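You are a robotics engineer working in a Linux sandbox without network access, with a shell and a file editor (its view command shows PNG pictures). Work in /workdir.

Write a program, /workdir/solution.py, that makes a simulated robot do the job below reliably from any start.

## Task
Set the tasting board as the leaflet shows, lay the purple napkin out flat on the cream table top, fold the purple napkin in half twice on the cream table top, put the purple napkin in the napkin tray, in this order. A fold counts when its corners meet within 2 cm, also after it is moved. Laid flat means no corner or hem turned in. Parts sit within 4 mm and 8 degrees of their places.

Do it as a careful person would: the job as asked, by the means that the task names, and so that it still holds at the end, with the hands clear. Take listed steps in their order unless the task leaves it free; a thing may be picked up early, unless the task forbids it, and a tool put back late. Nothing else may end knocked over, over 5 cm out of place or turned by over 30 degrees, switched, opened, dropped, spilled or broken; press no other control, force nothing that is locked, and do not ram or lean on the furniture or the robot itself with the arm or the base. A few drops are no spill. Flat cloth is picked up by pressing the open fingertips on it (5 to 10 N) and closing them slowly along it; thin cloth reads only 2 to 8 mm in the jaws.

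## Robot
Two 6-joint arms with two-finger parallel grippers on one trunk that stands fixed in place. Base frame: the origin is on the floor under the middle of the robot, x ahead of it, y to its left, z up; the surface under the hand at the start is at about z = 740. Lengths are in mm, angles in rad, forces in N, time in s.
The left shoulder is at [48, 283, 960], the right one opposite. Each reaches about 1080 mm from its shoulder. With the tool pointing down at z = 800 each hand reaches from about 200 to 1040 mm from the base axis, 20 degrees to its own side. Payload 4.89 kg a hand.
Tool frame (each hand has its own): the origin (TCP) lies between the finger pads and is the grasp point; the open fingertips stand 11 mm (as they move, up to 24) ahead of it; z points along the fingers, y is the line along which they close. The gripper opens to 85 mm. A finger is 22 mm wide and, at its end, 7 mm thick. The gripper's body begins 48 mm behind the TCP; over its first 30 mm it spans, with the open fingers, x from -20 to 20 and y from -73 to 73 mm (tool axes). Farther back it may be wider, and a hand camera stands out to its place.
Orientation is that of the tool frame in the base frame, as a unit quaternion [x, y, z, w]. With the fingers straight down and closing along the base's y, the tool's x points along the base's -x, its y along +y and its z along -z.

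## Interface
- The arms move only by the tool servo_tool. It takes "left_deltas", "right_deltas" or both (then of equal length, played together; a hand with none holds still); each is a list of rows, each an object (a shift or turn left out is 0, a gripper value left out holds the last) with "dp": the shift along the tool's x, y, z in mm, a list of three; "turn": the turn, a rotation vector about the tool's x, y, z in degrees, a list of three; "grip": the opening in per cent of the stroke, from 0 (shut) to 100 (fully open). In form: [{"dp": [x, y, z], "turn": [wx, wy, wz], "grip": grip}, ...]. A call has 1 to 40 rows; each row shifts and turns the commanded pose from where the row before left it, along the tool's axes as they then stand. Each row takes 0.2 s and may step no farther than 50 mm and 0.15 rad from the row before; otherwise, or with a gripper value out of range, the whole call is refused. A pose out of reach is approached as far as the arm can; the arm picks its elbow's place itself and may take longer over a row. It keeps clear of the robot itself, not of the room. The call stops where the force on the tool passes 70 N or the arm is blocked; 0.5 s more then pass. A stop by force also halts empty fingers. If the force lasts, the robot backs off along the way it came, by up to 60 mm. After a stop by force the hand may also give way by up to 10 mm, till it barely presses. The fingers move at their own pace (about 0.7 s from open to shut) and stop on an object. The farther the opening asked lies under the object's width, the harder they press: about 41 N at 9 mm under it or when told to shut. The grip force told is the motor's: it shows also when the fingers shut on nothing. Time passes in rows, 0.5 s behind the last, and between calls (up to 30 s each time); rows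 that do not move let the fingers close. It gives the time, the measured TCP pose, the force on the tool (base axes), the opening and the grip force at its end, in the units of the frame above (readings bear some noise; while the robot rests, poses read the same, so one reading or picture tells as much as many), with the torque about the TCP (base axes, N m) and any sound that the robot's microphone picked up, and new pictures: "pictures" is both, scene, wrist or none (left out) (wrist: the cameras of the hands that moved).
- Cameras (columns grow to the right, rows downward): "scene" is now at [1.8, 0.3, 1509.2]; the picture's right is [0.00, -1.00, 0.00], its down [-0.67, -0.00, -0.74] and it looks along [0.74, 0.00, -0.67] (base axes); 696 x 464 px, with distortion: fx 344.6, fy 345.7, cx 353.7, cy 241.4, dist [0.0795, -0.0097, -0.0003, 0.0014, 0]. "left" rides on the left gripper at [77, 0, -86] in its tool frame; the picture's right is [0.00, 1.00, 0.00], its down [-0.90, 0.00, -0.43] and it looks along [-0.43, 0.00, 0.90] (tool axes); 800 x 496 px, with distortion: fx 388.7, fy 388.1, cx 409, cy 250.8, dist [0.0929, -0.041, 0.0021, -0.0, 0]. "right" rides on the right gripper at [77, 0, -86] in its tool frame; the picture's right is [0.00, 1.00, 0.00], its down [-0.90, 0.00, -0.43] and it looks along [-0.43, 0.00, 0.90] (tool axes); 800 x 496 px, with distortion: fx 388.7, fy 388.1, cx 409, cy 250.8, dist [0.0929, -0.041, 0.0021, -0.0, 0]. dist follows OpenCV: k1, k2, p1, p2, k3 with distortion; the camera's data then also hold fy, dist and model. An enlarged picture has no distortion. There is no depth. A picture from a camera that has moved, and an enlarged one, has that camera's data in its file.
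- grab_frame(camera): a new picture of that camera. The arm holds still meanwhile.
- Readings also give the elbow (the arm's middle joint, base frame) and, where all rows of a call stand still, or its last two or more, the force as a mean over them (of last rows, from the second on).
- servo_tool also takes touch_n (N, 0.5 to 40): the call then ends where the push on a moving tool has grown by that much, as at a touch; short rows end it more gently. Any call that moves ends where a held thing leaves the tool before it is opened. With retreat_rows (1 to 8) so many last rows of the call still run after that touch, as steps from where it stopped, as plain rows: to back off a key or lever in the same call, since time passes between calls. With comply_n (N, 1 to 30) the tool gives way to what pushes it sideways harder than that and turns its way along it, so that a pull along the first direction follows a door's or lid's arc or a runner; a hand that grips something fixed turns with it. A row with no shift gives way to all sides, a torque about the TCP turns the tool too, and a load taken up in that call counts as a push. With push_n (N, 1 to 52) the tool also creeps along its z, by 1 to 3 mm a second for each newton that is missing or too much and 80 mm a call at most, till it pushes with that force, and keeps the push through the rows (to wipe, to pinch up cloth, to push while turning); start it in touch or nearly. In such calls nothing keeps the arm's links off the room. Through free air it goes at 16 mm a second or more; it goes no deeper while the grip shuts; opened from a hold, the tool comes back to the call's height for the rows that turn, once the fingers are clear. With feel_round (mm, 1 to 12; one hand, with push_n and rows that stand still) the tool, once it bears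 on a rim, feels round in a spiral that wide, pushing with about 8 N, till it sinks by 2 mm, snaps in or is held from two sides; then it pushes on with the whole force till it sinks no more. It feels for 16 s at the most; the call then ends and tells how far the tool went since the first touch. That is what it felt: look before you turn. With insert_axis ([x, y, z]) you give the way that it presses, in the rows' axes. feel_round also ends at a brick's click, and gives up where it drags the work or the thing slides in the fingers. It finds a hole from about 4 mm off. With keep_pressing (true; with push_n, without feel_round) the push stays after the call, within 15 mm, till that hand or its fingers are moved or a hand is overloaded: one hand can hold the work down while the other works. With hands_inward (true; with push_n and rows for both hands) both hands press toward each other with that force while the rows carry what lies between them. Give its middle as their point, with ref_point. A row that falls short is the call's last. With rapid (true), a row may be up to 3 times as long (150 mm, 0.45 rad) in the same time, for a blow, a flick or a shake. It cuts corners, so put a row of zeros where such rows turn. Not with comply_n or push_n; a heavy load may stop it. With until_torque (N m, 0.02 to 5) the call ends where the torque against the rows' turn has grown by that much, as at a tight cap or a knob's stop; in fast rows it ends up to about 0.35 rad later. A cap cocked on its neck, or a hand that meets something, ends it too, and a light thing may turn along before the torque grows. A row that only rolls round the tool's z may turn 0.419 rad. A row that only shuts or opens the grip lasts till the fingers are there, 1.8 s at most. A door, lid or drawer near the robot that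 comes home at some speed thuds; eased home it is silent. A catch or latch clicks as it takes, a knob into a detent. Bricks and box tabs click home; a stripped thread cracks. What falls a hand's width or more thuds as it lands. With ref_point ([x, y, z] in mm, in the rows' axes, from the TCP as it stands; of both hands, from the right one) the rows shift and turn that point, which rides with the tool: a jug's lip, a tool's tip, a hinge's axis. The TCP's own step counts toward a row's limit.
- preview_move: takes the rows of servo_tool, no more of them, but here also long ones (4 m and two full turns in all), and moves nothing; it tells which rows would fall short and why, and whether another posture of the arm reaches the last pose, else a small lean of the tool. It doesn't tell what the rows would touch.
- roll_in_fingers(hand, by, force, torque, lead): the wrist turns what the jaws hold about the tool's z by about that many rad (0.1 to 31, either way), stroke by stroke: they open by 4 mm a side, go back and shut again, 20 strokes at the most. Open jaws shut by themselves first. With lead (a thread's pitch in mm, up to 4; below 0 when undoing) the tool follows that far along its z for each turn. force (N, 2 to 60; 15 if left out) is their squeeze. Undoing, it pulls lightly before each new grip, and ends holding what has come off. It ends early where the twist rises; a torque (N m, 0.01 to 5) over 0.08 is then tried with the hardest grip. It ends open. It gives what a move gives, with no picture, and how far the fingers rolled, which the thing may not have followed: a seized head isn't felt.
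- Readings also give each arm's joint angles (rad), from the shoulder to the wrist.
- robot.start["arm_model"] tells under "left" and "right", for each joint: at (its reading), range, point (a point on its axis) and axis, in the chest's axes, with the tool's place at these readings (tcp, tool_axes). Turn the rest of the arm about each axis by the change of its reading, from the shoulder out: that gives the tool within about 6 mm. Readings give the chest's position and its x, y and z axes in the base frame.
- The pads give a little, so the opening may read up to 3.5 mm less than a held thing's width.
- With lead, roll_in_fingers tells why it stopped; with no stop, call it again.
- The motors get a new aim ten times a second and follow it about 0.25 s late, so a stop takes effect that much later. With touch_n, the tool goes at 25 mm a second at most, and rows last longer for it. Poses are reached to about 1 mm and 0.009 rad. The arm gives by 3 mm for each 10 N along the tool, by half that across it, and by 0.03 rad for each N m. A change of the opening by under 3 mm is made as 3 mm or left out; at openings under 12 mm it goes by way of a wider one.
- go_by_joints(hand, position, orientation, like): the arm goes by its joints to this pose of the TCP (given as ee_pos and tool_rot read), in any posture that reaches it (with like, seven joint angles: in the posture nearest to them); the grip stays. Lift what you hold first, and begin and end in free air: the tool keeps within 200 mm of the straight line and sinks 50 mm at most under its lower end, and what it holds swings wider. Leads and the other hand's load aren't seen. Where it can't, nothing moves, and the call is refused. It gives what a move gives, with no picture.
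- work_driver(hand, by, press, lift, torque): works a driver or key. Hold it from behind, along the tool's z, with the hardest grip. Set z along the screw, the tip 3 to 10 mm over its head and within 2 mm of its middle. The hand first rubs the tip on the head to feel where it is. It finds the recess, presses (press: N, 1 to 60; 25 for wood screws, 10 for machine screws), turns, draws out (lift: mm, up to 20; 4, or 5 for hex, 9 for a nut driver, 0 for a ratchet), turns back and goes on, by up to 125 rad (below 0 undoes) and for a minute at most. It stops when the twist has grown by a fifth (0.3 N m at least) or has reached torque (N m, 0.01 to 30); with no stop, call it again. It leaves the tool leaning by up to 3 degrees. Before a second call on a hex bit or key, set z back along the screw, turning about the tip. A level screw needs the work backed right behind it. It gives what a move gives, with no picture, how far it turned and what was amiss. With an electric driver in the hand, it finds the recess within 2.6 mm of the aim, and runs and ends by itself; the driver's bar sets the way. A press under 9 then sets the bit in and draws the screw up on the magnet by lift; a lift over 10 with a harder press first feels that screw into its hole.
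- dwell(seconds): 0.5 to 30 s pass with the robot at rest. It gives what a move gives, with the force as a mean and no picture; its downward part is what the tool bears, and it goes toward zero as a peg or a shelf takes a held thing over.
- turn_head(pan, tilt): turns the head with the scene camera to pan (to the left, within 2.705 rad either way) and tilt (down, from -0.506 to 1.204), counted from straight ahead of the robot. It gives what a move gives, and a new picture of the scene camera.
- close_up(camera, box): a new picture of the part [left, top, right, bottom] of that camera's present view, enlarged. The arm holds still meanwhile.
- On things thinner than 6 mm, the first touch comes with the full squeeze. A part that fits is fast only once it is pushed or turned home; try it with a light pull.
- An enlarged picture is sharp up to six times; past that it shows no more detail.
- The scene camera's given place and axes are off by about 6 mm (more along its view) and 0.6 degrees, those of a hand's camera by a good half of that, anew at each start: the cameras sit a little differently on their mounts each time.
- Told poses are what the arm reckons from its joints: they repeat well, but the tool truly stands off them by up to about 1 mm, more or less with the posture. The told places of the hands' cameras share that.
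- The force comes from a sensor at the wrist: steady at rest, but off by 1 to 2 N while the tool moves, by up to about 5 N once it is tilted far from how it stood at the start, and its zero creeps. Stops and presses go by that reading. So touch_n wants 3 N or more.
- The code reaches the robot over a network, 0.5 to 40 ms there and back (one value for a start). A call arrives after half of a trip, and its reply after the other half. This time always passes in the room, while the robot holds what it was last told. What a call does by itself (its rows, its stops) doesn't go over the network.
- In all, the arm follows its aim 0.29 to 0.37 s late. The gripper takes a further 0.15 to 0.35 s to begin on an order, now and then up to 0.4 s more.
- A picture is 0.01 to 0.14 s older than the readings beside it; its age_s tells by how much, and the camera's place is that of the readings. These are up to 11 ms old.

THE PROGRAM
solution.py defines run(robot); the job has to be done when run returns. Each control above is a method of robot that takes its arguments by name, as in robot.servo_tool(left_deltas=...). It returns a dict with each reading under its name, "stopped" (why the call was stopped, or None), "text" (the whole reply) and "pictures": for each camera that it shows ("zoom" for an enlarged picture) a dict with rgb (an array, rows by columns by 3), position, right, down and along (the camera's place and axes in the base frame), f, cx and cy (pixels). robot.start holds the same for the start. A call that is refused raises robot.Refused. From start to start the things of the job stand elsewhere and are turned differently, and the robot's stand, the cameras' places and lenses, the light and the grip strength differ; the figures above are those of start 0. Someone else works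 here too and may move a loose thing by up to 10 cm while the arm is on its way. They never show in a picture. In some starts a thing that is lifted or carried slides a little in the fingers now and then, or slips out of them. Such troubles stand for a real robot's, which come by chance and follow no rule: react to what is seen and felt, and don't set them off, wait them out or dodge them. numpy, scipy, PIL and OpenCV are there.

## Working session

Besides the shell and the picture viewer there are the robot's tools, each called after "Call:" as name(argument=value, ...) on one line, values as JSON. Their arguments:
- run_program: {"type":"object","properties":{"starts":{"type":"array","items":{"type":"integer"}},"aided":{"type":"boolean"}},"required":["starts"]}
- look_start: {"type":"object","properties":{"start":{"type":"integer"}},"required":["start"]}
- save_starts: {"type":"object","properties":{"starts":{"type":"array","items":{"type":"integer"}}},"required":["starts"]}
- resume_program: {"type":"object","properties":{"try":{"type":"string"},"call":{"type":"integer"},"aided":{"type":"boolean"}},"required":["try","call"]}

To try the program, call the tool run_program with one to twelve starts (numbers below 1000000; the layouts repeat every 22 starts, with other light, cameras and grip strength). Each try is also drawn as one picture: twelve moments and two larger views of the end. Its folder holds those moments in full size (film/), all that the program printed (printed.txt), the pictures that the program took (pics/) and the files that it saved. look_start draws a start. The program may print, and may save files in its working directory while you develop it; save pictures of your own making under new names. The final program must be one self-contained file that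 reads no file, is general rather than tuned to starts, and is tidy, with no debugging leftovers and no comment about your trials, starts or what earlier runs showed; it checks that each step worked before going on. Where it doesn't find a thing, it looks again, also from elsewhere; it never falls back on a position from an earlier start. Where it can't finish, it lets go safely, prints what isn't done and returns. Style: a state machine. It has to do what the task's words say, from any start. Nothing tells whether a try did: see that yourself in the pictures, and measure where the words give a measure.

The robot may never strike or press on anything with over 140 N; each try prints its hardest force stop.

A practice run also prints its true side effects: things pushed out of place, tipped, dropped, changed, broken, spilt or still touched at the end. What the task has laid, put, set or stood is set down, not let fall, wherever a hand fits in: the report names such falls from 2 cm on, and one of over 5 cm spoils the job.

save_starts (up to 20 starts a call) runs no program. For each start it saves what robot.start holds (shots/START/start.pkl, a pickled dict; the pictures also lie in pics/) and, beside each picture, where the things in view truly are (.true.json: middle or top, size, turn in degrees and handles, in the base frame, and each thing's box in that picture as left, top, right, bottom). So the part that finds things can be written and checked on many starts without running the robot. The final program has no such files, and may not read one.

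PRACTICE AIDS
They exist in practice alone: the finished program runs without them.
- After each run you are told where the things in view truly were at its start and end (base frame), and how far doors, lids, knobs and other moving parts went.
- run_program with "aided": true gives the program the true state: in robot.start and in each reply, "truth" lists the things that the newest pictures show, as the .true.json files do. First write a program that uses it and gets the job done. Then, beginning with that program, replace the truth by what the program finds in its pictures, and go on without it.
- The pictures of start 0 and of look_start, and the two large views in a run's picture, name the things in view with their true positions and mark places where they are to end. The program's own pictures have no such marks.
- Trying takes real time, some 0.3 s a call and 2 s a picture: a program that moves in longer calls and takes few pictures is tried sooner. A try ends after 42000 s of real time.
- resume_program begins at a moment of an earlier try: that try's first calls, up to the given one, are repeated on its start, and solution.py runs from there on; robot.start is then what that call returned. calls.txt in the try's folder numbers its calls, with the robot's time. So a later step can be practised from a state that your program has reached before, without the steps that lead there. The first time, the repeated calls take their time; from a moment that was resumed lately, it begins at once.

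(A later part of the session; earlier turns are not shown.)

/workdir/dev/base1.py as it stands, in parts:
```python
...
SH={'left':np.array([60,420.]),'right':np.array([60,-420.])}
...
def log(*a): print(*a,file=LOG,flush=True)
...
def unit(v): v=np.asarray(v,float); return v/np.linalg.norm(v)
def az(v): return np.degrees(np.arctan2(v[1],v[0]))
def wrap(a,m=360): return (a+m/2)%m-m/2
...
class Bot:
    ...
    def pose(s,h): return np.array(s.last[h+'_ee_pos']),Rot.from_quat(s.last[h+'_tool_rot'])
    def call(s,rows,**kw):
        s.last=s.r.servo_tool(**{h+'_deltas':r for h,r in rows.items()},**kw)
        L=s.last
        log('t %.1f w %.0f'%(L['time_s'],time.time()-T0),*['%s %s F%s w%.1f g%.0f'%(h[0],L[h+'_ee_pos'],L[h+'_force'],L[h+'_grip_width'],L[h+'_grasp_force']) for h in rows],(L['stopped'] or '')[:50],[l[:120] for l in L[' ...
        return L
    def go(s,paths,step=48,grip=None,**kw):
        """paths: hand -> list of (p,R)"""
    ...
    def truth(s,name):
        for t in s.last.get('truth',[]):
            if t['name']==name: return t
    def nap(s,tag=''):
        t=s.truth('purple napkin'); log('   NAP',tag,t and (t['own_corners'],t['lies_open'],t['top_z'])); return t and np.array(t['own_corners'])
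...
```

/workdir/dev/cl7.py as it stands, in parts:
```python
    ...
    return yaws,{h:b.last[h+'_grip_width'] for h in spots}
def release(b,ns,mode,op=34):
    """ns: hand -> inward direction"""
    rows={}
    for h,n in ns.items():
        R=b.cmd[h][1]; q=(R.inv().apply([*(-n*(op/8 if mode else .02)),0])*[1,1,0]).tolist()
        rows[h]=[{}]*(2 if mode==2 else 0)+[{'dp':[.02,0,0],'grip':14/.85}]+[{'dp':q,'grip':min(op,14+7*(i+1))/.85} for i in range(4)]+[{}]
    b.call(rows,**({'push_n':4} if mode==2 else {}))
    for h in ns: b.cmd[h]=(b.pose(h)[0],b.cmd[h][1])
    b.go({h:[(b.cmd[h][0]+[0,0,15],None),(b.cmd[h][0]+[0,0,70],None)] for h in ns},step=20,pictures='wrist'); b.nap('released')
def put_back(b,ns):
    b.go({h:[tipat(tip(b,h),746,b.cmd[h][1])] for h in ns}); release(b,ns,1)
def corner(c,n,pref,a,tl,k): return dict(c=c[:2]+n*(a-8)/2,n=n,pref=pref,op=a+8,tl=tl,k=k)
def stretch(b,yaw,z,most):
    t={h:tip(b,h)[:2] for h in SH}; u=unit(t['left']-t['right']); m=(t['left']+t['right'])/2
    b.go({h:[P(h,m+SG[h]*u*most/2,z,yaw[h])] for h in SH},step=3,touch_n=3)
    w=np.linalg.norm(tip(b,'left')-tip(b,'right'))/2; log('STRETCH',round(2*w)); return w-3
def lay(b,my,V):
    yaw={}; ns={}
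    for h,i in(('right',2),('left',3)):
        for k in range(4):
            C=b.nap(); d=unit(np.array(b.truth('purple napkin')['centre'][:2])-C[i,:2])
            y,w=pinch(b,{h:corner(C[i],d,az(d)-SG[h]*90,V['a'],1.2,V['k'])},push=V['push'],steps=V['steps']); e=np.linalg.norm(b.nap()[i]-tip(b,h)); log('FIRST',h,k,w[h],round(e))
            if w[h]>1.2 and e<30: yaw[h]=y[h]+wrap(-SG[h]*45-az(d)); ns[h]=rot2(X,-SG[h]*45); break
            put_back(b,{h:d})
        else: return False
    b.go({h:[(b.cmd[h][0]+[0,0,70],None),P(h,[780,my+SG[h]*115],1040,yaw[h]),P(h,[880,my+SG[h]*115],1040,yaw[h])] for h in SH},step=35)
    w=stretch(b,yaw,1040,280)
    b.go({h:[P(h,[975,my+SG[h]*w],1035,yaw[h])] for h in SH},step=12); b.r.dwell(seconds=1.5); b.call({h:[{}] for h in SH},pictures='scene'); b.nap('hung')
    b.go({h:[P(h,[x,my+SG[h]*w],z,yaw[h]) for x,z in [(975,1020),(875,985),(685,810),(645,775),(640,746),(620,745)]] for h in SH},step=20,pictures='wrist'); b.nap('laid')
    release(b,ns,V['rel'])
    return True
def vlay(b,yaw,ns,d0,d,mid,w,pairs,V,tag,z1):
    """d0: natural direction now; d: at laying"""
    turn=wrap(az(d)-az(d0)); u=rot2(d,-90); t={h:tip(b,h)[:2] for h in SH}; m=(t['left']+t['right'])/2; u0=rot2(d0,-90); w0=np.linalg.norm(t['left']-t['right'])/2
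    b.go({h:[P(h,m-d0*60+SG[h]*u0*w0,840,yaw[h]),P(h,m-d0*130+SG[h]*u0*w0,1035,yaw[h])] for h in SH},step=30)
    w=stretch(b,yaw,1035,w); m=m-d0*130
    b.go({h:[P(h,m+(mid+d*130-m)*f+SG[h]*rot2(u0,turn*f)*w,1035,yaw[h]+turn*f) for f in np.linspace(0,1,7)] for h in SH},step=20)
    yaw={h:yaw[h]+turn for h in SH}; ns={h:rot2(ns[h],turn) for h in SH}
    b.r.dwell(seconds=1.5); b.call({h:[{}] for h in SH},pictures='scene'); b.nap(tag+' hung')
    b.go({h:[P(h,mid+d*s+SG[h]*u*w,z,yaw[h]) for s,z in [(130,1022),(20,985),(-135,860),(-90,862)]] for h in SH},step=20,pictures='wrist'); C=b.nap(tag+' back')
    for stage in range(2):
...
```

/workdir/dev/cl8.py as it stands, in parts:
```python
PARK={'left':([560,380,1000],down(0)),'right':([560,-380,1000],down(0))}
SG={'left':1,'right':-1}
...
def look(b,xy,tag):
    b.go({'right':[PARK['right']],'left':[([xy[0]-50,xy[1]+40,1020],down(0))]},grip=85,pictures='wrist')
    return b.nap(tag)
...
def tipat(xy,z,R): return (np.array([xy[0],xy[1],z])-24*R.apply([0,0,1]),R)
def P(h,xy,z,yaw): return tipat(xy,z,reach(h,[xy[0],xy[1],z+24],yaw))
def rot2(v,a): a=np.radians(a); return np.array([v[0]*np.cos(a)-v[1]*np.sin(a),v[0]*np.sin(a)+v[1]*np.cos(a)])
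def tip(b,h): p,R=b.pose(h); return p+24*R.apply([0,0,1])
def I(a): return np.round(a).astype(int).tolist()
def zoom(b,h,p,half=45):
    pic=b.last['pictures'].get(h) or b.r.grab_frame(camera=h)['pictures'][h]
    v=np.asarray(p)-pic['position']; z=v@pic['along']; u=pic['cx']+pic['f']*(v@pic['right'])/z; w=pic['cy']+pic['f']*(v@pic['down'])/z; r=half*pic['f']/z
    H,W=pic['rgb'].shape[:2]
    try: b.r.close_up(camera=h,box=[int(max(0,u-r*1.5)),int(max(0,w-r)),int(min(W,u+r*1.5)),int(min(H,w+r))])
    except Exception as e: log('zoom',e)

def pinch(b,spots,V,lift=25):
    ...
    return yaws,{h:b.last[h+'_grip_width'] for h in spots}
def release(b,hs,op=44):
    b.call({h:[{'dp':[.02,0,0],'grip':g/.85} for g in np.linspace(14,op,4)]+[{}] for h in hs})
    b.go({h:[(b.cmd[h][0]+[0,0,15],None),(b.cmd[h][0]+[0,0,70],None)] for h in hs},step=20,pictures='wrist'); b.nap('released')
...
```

```bash
cd /workdir; for s in 17 39 61 83 105 127 149 171 193 215; do echo == $s; grep -E "VAR|FIRST|P1|P2|STALL|STRETCH|AIM flat|NAP (flat|hung)" runs/015_start$s/log.txt | sed 's/\.0//g; s/   NAP //' | cut -c1-120 | tr '\n' ';'; echo; done
```

```text
== 17
VAR ['V', 'V', '12', '6', '3'];FIRST right 0 0 [-10, -7, -23];FIRST right 1 1.5 [-10, 0, 10];FIRST left 0 0 [-15, 12, -24];FIRST left 1 1.5 [-8, 10, -8];STRETCH 270;hung ([[1018, 97, 836], [982, -45, 798], [964, -81, 1044], [993, 194, 1024]], 0.12, 1060);AIM flat [622, 193, 744] [622, -70, 742];flat ([[859, 124, 742], [884, -43, 741], [602, -78, 744], [630, 180, 741]], 0.73, 768);P1 {'left': 0, 'right': 2.8} [-12, -1, -22] [3, 12, -2];P1 {'left': 2.4, 'right': 3.2} [-8, -1, 15] [-8, 9, -4];STRETCH 209;
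== 39
VAR ['V', 'V', '18', '6', '3'];FIRST right 0 1.2 [-19, -11, -4];FIRST right 1 2 [-19, 0, -1];FIRST left 0 2 [-12, 0, -1];STRETCH 226;hung ([[1029, 206, 830], [971, -52, 815], [966, -63, 1030], [967, 180, 1033]], 0.16, 1060);AIM flat [618, 171, 746] [619, -53, 746];flat ([[850, 235, 741], [879, -54, 741], [615, -88, 741], [575, 182, 741]], 0.92, 758);P1 {'left': 0, 'right': 1.6} [-9, -1, -25] [-18, 0, 15];STALL ['left'];P1 {'left': 0, 'right': 2.4} [-14, 7, -19] [-14, 0, -1];P1 {'left': 5.2, 'right': 2.4} [32, 7, -23] [-13, 0, 1];STRETCH 277;
== 61
VAR ['V', 'V', '12', '10', '6'];FIRST right 0 0.3 [-10, -11, -22];FIRST right 1 1.9 [-12, -1, 0];FIRST left 0 1.6 [-8, 9, 0];STRETCH 264;hung ([[1054, 192, 832], [978, -62, 810], [968, -78, 1035], [971, 186, 1029]], 0.14, 1062);AIM flat [621, 190, 745] [619, -71, 746];flat ([[875, 219, 741], [883, -69, 741], [604, -89, 741], [605, 166, 741]], 0.9, 756);P1 {'left': 0, 'right': 2.7} [2, -21, -20] [-6, 0, 15];P1 {'left': 0, 'right': 2.7} [-3, -18, -20] [-7, 0, 22];STALL ['left'];P1 {'left': 27.5, 'right': 2.7} [8, -9, 1] [-7, 0, 22];STRETCH 276;
== 83
VAR ['V', 'V', '18', '10', '2'];FIRST right 0 1.9 [-20, 0, 0];FIRST left 0 2.5 [-7, 0, 0];STRETCH 234;hung ([[1061, 166, 805], [979, -65, 825], [964, -67, 1029], [970, 180, 1037]], 0.15, 1060);AIM flat [618, 176, 746] [618, -56, 745];flat ([[881, 213, 741], [871, -78, 741], [600, -78, 741], [607, 197, 741]], 0.92, 757);P1 {'left': 1.9, 'right': 1.9} [-9, 0, 4] [-11, 0, 11];STRETCH 267;P2 {'left': 2.5, 'right': 2.5} [-13, 0, 21] [-2, 0, 7];STRETCH 122;
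== 105
VAR ['M', 'V', '14', '7', '3'];FIRST right 0 0 [-10, -14, -23];FIRST right 1 2 [-17, 0, -1];FIRST left 0 1.6 [-10, 9, 0];STRETCH 260;hung ([[1059, 150, 831], [967, -65, 812], [966, -79, 1030], [970, 185, 1025]], 0.14, 1058);AIM flat [618, 188, 745] [621, -68, 743];flat ([[855, 80, 742], [877, -64, 741], [605, -93, 741], [605, 161, 751]], 0.72, 761);P1 {'left': 0, 'right': 2};P1 {'left': 2, 'right': 1.6};STRETCH 220;
== 127
VAR ['M', 'V', '14', '10', '3'];FIRST right 0 2.1 [-14, 0, 0];FIRST left 0 2.1 [-9, 0, -1];STRETCH 225;hung ([[1080, 132, 830], [1000, -52, 798], [967, -60, 1032], [969, 177, 1036]], 0.15, 1059);AIM flat [620, 172, 745] [619, -51, 746];flat ([[869, 70, 742], [876, -76, 741], [607, -78, 741], [622, 181, 750]], 0.78, 758);P1 {'left': 0, 'right': 1.7};P1 {'left': 2.3, 'right': 1.7};STRETCH 225;
== 149
VAR ['M', 'M', '14', '7', '3'];FIRST right 0 0 [-13, -14, -23];FIRST right 1 2.4 [-13, 0, -1];FIRST left 0 0 [-18, 5, -21];FIRST left 1 2.1 [-5, 1, -1];STRETCH 229;hung ([[1068, 169, 809], [965, -71, 811], [968, -61, 1032], [972, 176, 1038]], 0.15, 1058);AIM flat [619, 173, 745] [619, -53, 745];flat ([[888, 215, 741], [880, -75, 741], [613, -77, 741], [617, 196, 741]], 0.92, 760);P1 {'left': 2.1, 'right': 0};P1 {'left': 0, 'right': 1.5};P1 {'left': 1.5, 'right': 1.5};STRETCH 243;STALL ['left'];P2 {'left': 11.7, 'right': 0};P2 {'left': 3.9, 'right': 2.1};STRETCH 110;
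== 171
VAR ['M', 'M', '14', '10', '3'];FIRST right 0 2 [-14, 0, -2];FIRST left 0 2.5 [-3, 1, -1];STRETCH 243;hung ([[1048, 92, 805], [984, -57, 776], [976, -63, 1027], [973, 181, 1038]], 0.11, 1056);AIM flat [619, 179, 745] [619, -61, 746];flat ([[886, 232, 741], [896, -57, 741], [607, -73, 741], [621, 195, 741]], 0.92, 763);P1 {'left': 2, 'right': 2};STRETCH 235;
== 193
VAR ['V', 'M', '14', '8', '3'];FIRST right 0 0 [-11, -16, -22];FIRST right 1 0.7 [-3, -17, -23];FIRST right 2 1.5 [-1, 0, -1];FIRST left 0 1.5 [-9, 10, 1];STRETCH 276;hung ([[1077, 172, 828], [981, -39, 776], [975, -74, 1038], [965, 201, 1032]], 0.13, 1058);AIM flat [621, 195, 744] [620, -74, 742];flat ([[870, 207, 743], [860, -81, 741], [582, -84, 744], [602, 199, 750]], 0.94, 758);P1 {'left': 1.9, 'right': 3} [7, 0, 12] [9, 0, 18];STRETCH 271;P2 {'left': 2.2, 'right': 1.5};STRETCH 110;
== 215
VAR ['M', 'M', '14', '12', '6'];FIRST right 0 1.6 [-15, 0, -6];FIRST left 0 1.6 [-10, 10, 1];STRETCH 259;hung ([[1012, 236, 820], [1003, -33, 765], [969, -76, 1027], [975, 186, 1029]], 0.16, 1058);AIM flat [619, 190, 744] [619, -66, 746];flat ([[873, 210, 741], [894, -77, 741], [614, -96, 741], [595, 170, 741]], 0.96, 753);P1 {'left': 2.1, 'right': 2.1};STRETCH 237;
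```

```bash
cd /workdir; ls runs/015_start83/pics runs/015_start39/pics | grep png | tr '\n' ' '; sed -n '/NAP flat/,$p' runs/015_start39/log.txt | cut -c1-200 | sed 's/\.0//g' | head -24
```

```text
000_left.png 000_right.png 000_scene.png 005_right.png 008_right.png 014_right.png 019_left.png 026_scene.png 027_left.png 027_right.png 030_left.png 030_right.png 031_left.png 031_right.png 039_left.png 039_right.png 043_left.png 043_right.png 052_left.png 052_right.png 056_left.png 056_right.png 061_left.png 061_right.png 067_scene.png 068_left.png 068_right.png 069_left.png 069_right.png 071_left.png 071_right.png 073_left.png 073_right.png 074_left.png 074_right.png 000_left.png 000_right.png 000_scene.png 005_right.png 011_left.png 017_scene.png 018_left.png 018_right.png 021_left.png 021_right.png 022_left.png 022_right.png 029_left.png 029_right.png 035_scene.png 036_left.png 036_right.png 037_left.png 037_right.png 039_left.png 039_right.png 041_left.png 041_right.png 043_left.png 043_right.png 049_left.png 049_right.png 055_scene.png 056_left.png 056_right.png 057_left.png 057_right.png 059_left.png 059_right.png 061_left.png 061_right.png 063_left.png 063_right.png 064_zoom.png    NAP flat ([[850, 235, 741], [879, -54, 741], [615, -88, 741], [575, 182, 741]], 0.92, 758)
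   NAP  ([[850, 235, 741], [879, -54, 741], [615, -88, 741], [575, 182, 741]], 0.92, 758)
t 56.2 w 539 l [710.7, 100.5, 1021.2] F[0, 0.2, 0.1] w66.4 g0 r [561.3, -379.5, 1000.1] F[0.1, 0.3, 0.3] w66 g0  
t 60.5 w 550 l [837.8, 222.6, 776.2] F[-3.2, 1.6, 15.7] w68.8 g7 r [587.2, 170.7, 766.6] F[0.2, 0.4, 0] w65.6 g0  
t 64.7 w 588 l [838.7, 221.6, 784.3] F[-1.6, 0.1, 4.2] w0 g24 r [587.2, 170, 765.3] F[0.1, 0.5, 1] w2 g1 stopped in row 7 (left hand): the held thing left  
t 66.3 w 606 l [838.8, 221.6, 784.3] F[-1.7, 0, 5.4] w0 g24 r [588, 170.3, 765.2] F[-0.8, -0.3, 5.8] w1.6 g30  
t 68.1 w 631 l [839.7, 221.5, 789.7] F[0.3, 0.8, -0.3] w0 g24 r [588.1, 170, 788.7] F[0, 0.2, -0.2] w1.6 g30  
   NAP pinched ([[844, 229, 741], [877, -54, 741], [593, -87, 741], [574, 181, 780]], 0.9, 781)
   NAP  ([[844, 229, 741], [877, -54, 741], [593, -87, 741], [574, 181, 780]], 0.9, 781)
P1 {'left': 0, 'right': 1.6} [-9, -1, -25] [-18, 0, 15]
t 69.1 w 643 l [842.6, 220.5, 784] F[-3.5, 1.2, 27.1] w0 g24 r [587.4, 170.3, 768] F[0, 0.1, 0.3] w1.6 g30  
t 73.4 w 687 l [843.6, 220.3, 783.8] F[0.2, 0.8, 0.7] w43.6 g0 r [587.9, 170.3, 767.7] F[0, 0.1, 0.5] w43.6 g0  
t 74.9 w 700 l [841.1, 221.2, 838.2] F[0.3, 0.4, -0.2] w43.6 g0 r [587.7, 170, 836.8] F[0.2, 0.5, -0.2] w43.6 g0  
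   NAP released ([[845, 233, 741], [877, -54, 741], [593, -87, 741], [563, 194, 739]], 0.95, 752)
   NAP  ([[845, 233, 741], [877, -54, 741], [593, -87, 741], [563, 194, 739]], 0.95, 752)
t 76.3 w 703 l [841.3, 221.2, 838.6] F[0.1, 0.6, 0.1] w65.6 g0 r [587.5, 170, 837.9] F[0, 0.4, 0.1] w65.6 g0  
t 77.5 w 709 l [833.6, 219.8, 775.3] F[-3.4, 2.4, 14.4] w68.4 g7 r [576, 183, 766.4] F[0, 0.3, 0.2] w65.6 g0  
t 82.5 w 761 l [834.7, 218.3, 771.2] F[0.4, 0.1, 4] w25.2 g1 r [576.6, 182.7, 765] F[-0.2, -0.3, 1.4] w21.2 g0 stopped in row 4 (left hand): the held thing left  
t 89 w 843 l [834.9, 218.2, 770.9] F[-1, 0.9, 5.4] w24.8 g18 r [577.6, 183.2, 765.1] F[-0.6, -0.7, 6.3] w2.4 g11  
STALL ['left']
t 89.8 w 855 l [834.9, 218.2, 770.8] F[-3.4, 1.7, 10.9] w24.8 g19  
t 90.6 w 865 l [834.9, 218.2, 770.8] F[-3.4, 1.5, 11] w24.8 g18  
t 92 w 884 l [835.1, 217.9, 784.2] F[0.2, 0.5, 0.5] w0 g25 r [577.1, 182.7, 789] F[0.3, 0, 0] w2.4 g10 stopped in row 4 (left hand): the held thing left  
   NAP pinched ([[849, 225, 741], [861, -59, 741], [575, -70, 741], [566, 191, 764]], 0.89, 780)
```

```bash
cd /workdir; python3 - <<'EOF'
s=open('dev/cl8.py').read()
head=s[:s.index('def release(')]
body='''
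def release(b,ns,mode,op=34):
    rows={}
    for h,n in ns.items():
        R=b.cmd[h][1]; q=(R.inv().apply([*(-n*(op/8 if mode in(1,2) else .02)),0])*[1,1,0]).tolist()
        rows[h]=[{}]*(2 if mode>=2 else 0)+[{'dp':[.02,0,0],'grip':14/.85}]+[{'dp':q,'grip':min(op,14+7*(i+1))/.85} for i in range(4)]+[{}]
    b.call(rows,**({'push_n':4} if mode>=2 else {}))
    for h in ns: b.cmd[h]=(b.pose(h)[0],b.cmd[h][1])
    b.go({h:[(b.cmd[h][0]+[0,0,15],None),(b.cmd[h][0]+[0,0,70],None)] for h in ns},step=20,pictures='wrist'); b.nap('released')
def put_back(b,ns):
    b.go({h:[tipat(tip(b,h),746,b.cmd[h][1])] for h in ns}); release(b,ns,0)
def edge(c,n,pref,a,tl=1.2,k=.5): return dict(c=c[:2]+n*(a-8)/2,n=n,pref=pref,op=a+8,tl=tl,k=k)
def stack(C,n,pref,a,tl):
    m=C[:,:2].mean(0); al=(C[:,:2]-m)@n
    return edge(m+n*al.min(),n,pref,min(a+np.ptp(al),60),tl)
def stretch(b,yaw,z,most):
    t={h:tip(b,h)[:2] for h in SH}; u=unit(t['left']-t['right']); m=(t['left']+t['right'])/2
    b.go({h:[P(h,m+SG[h]*u*most/2,z,yaw[h])] for h in SH},step=3,touch_n=3)
    w=np.linalg.norm(tip(b,'left')-tip(b,'right'))/2; log('STRETCH',round(2*w)); return w-3
def rel(b,C,h,i,d): v=C[i]-tip(b,h); return I([v[:2]@d,v[:2]@rot2(d,90),v[2]])
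def lay(b,my,V):
    yaw={}; ns={}
    for h,i in(('right',2),('left',3)):
        for k in range(4):
            C=b.nap(); d=unit(np.array(b.truth('purple napkin')['centre'][:2])-C[i,:2])
            y,w=pinch(b,{h:edge(C[i],d,az(d)-SG[h]*90,32)},V); e=rel(b,b.nap(),h,i,d); log('FIRST',h,k,w[h],e)
            if 7>w[h]>1.2 and np.linalg.norm(e)<30: yaw[h]=y[h]+wrap(-SG[h]*45-az(d)); ns[h]=rot2(X,-SG[h]*45); break
            put_back(b,{h:d})
        else: return False
    b.go({h:[(b.cmd[h][0]+[0,0,70],None),P(h,[780,my+SG[h]*115],1040,yaw[h]),P(h,[880,my+SG[h]*115],1040,yaw[h])] for h in SH},step=35)
    w=stretch(b,yaw,1040,280)
    b.go({h:[P(h,[975,my+SG[h]*w],1035,yaw[h])] for h in SH},step=12); b.r.dwell(seconds=1.5); b.call({h:[{}] for h in SH},pictures='scene'); b.nap('hung')
    b.go({h:[P(h,[x,my+SG[h]*w],z,yaw[h]) for x,z in [(975,1020),(875,985),(685,810),(645,775),(640,746),(622,745)]] for h in SH},step=20,pictures='wrist'); b.nap('laid')
    log('AIM flat',*[I(tip(b,h)) for h in SH]); release(b,ns,V['rel'])
    return True
def vlay(b,yaw,ns,d0,d,mid,w,pairs,V,tag,z1):
    turn=wrap(az(d)-az(d0)); t={h:tip(b,h)[:2] for h in SH}; m=(t['left']+t['right'])/2; u0=unit(t['left']-t['right']); w0=np.linalg.norm(t['left']-t['right'])/2
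    u=rot2(d,90); u=u*np.sign(u@rot2(u0,turn)); tu=wrap(az(u)-az(u0))
    b.go({h:[P(h,m-d0*60+SG[h]*u0*w0,840,yaw[h]),P(h,m-d0*110+SG[h]*u0*w0,1035,yaw[h])] for h in SH},step=30)
    w=stretch(b,yaw,1035,w); m=m-d0*110
    b.go({h:[P(h,m+(mid+d*120-m)*f+SG[h]*rot2(u0,tu*f)*w,1035,yaw[h]+turn*f) for f in np.linspace(0,1,7)] for h in SH},step=20)
    yaw={h:yaw[h]+turn for h in SH}; ns={h:rot2(ns[h],turn) for h in SH}
    b.r.dwell(seconds=1.5); b.call({h:[{}] for h in SH},pictures='scene'); b.nap(tag+' hung')
    b.go({h:[P(h,mid+d*s+SG[h]*u*w,z,yaw[h]) for s,z in [(120,1022),(20,985),(-125,868),(-90,864)]] for h in SH},step=20,pictures='wrist'); C=b.nap(tag+' back')
    for stage in range(2):
        aim={h:C[pairs[h],:2].mean(0)-d*(16 if len(pairs)==2 else 26) for h in pairs}
        if len(aim)==1: c=aim['right']+u*(14+w)
        else: c=(aim['left']+aim['right'])/2; u=unit(aim['left']-aim['right'])
        way=[(-85,848),(-35,800)] if stage==0 else [(-6,772),(-6,z1+1),(0,z1)]
        b.go({h:[P(h,c+d*s+SG[h]*u*w,z,yaw[h]) for s,z in way] for h in SH},step=15,pictures='wrist'); C=b.nap(tag+' over')
    log('AIM',tag,*[I(tip(b,h)) for h in SH])
    release(b,ns,V['rel'])
def slide(b,moves,push):
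    """moves: hand -> (xy, shift, yaw)"""
    b.call({h:[{'grip':0}] for h in moves})
    b.go({h:[P(h,c,800,y),P(h,c,750,y)] for h,(c,e,y) in moves.items()})
    b.call({h:[{}]*2+[{'dp':(b.cmd[h][1].inv().apply([*(e/4),0])*[1,1,0]).tolist()}]*4+[{}] for h,(c,e,y) in moves.items()},push_n=push)
    for h in moves: b.cmd[h]=(b.pose(h)[0],b.cmd[h][1])
    b.go({h:[(b.cmd[h][0]+[0,0,12],None),(b.cmd[h][0]+[0,0,70],None)] for h in moves},step=20,pictures='wrist')
def errs(C,pairs): return [round(float(np.linalg.norm(C[i,:2]-C[j,:2]))) for i,j in pairs]
def run(robot):
    b=Bot(robot)
    T={263.6:'26 0 12 3 0',339.2:'26 2 12 3 1',291.4:'26 0 16 3 1',347.2:'26 3 16 6 0',275.3:'32 0 12 6 0',287.9:'32 2 16 3 0',340.2:'32 0 16 6 1',324.9:'32 3 12 6 1',350.2:'22 0 16 3 0',360.0:'22 2 16 6 1'}
    t=T.get(round(robot.start['pictures']['scene']['f'],1),'28 0 14 4 0').split(); V=dict(a=int(t[0]),rel=int(t[1]),push=int(t[2]),steps=4,sl=int(t[3]),stow=int(t[4])); log('VAR',t); print(*t,end=': ')
    my=45
    if not lay(b,my,V): return
    C=look(b,[760,my],'flat'); op=b.truth('purple napkin')['lies_open']; e=errs(C,((0,1),(1,2),(2,3),(3,0))); print('flat',op,e,end=' ')
    if op<.88: return
    for k in range(3):
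        C=b.nap(); ns={'left':unit((C[2]-C[0])[:2]),'right':unit((C[3]-C[1])[:2])}
        yaw,w=pinch(b,{'left':edge(C[0],ns['left'],-45,V['a']+3*k),'right':edge(C[1],ns['right'],45,V['a']+3*k)},V)
        C=b.nap(); log('P1',w,rel(b,C,'left',0,ns['left']),rel(b,C,'right',1,ns['right']))
        if min(w.values())>1.2 and max(w.values())<7: break
        put_back(b,ns)
    else: return
    vlay(b,yaw,ns,X,-Y,np.array([752.,my+10]),282,{'left':[3],'right':[2]},V,'fold1',747)
    C=look(b,[740,my],'fold1'); print('f1',I(C[0]-C[3]),I(C[1]-C[2]),end=' ')
    if max(errs(C,((0,3),(1,2))))>45: return
    for k in range(2):
        C=b.nap(); mv={h:(C[i,:2]+n*28,(C[j]-C[i])[:2],y) for h,i,j,n,y in(('left',0,3,unit(Y-X),-90),('right',1,2,unit(X+Y),45)) if errs(C,[(i,j)])[0]>4}
        if not mv: break
        if 'left' not in mv: b.go({'left':[PARK['left']]})
        slide(b,mv,V['sl']); C1=b.nap('slid'); log('SLIDE',{h:I(m[1]) for h,m in mv.items()},I(C1-C))
    C=look(b,[740,my],'fixed'); print('fx',I(C[0]-C[3]),I(C[1]-C[2]),end=' '); zoom(b,'left',C[1])
    for k in range(3):
        C=b.nap(); n=unit((C[0]+C[3]-C[1]-C[2])[:2]); u=rot2(n,90); dg=unit(n+u); ns={'right':dg,'left':n}
        yaw,w=pinch(b,{'right':stack(C[1:3],dg,135,V['a']+4,1.8),'left':edge(C[1:3,:2].mean(0)+u*128,n,-90,V['a']+2,1.8)},V)
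        C=b.nap(); log('P2',w,rel(b,C,'right',1,dg),rel(b,C,'right',2,dg))
        if min(w.values())>1.2 and max(w.values())<7 and C[1:3,2].min()>752: break
        put_back(b,ns)
    else: return
    vlay(b,yaw,ns,-n,-X,np.array([750.,my]),125,{'right':[0,3]},V,'fold2',750)
    C=look(b,[740,my],'fold2'); print('f2',I(C-C.mean(0)),end=' ')
    zoom(b,'left',C.mean(0))
    if np.ptp(C[:,:2],axis=0).max()>50: return
    tc=np.array([768.,345]); h='left'; L=185; dg=unit(X+Y)
    if V['stow']==0: n=dg; sp=stack(C,n,-45,34,2.5)
    else: n=-dg; sp=edge(C[:,:2].mean(0)+dg*203,n,-45,46,2.5)
    d=rot2(-n,8)
    yaw,w=pinch(b,{h:sp},V); C=b.nap(); log('P4',w,[rel(b,C,h,i,n) for i in range(4)])
    if w[h]<1.2: return
    y=yaw[h]+8
    b.go({h:[P(h,tip(b,h)[:2]+n*90,740+L+50,yaw[h]),P(h,tc-d*115,740+L+50,y)]},step=15); b.r.dwell(seconds=1); b.call({h:[{}]},pictures='scene'); b.nap('stow hung')
    b.go({h:[P(h,tc+d*s,z,y) for s,z in[(-115,745+L+10),(-70,745+L-18),(55,795),(85,754)]]},step=15,pictures='wrist'); b.nap('stow held')
    release(b,{h:-d},0,30)
    C=look(b,tc,'stow'); print('st',I(C-C.mean(0))); zoom(b,'left',C.mean(0))
    log('end',time.strftime('%H:%M:%S'))
'''
open('dev/cl9.py','w').write(head+body)
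EOF
cat dev/base1.py dev/cl9.py > solution.py; python3 -m py_compile solution.py
```

```text
(no output)
```

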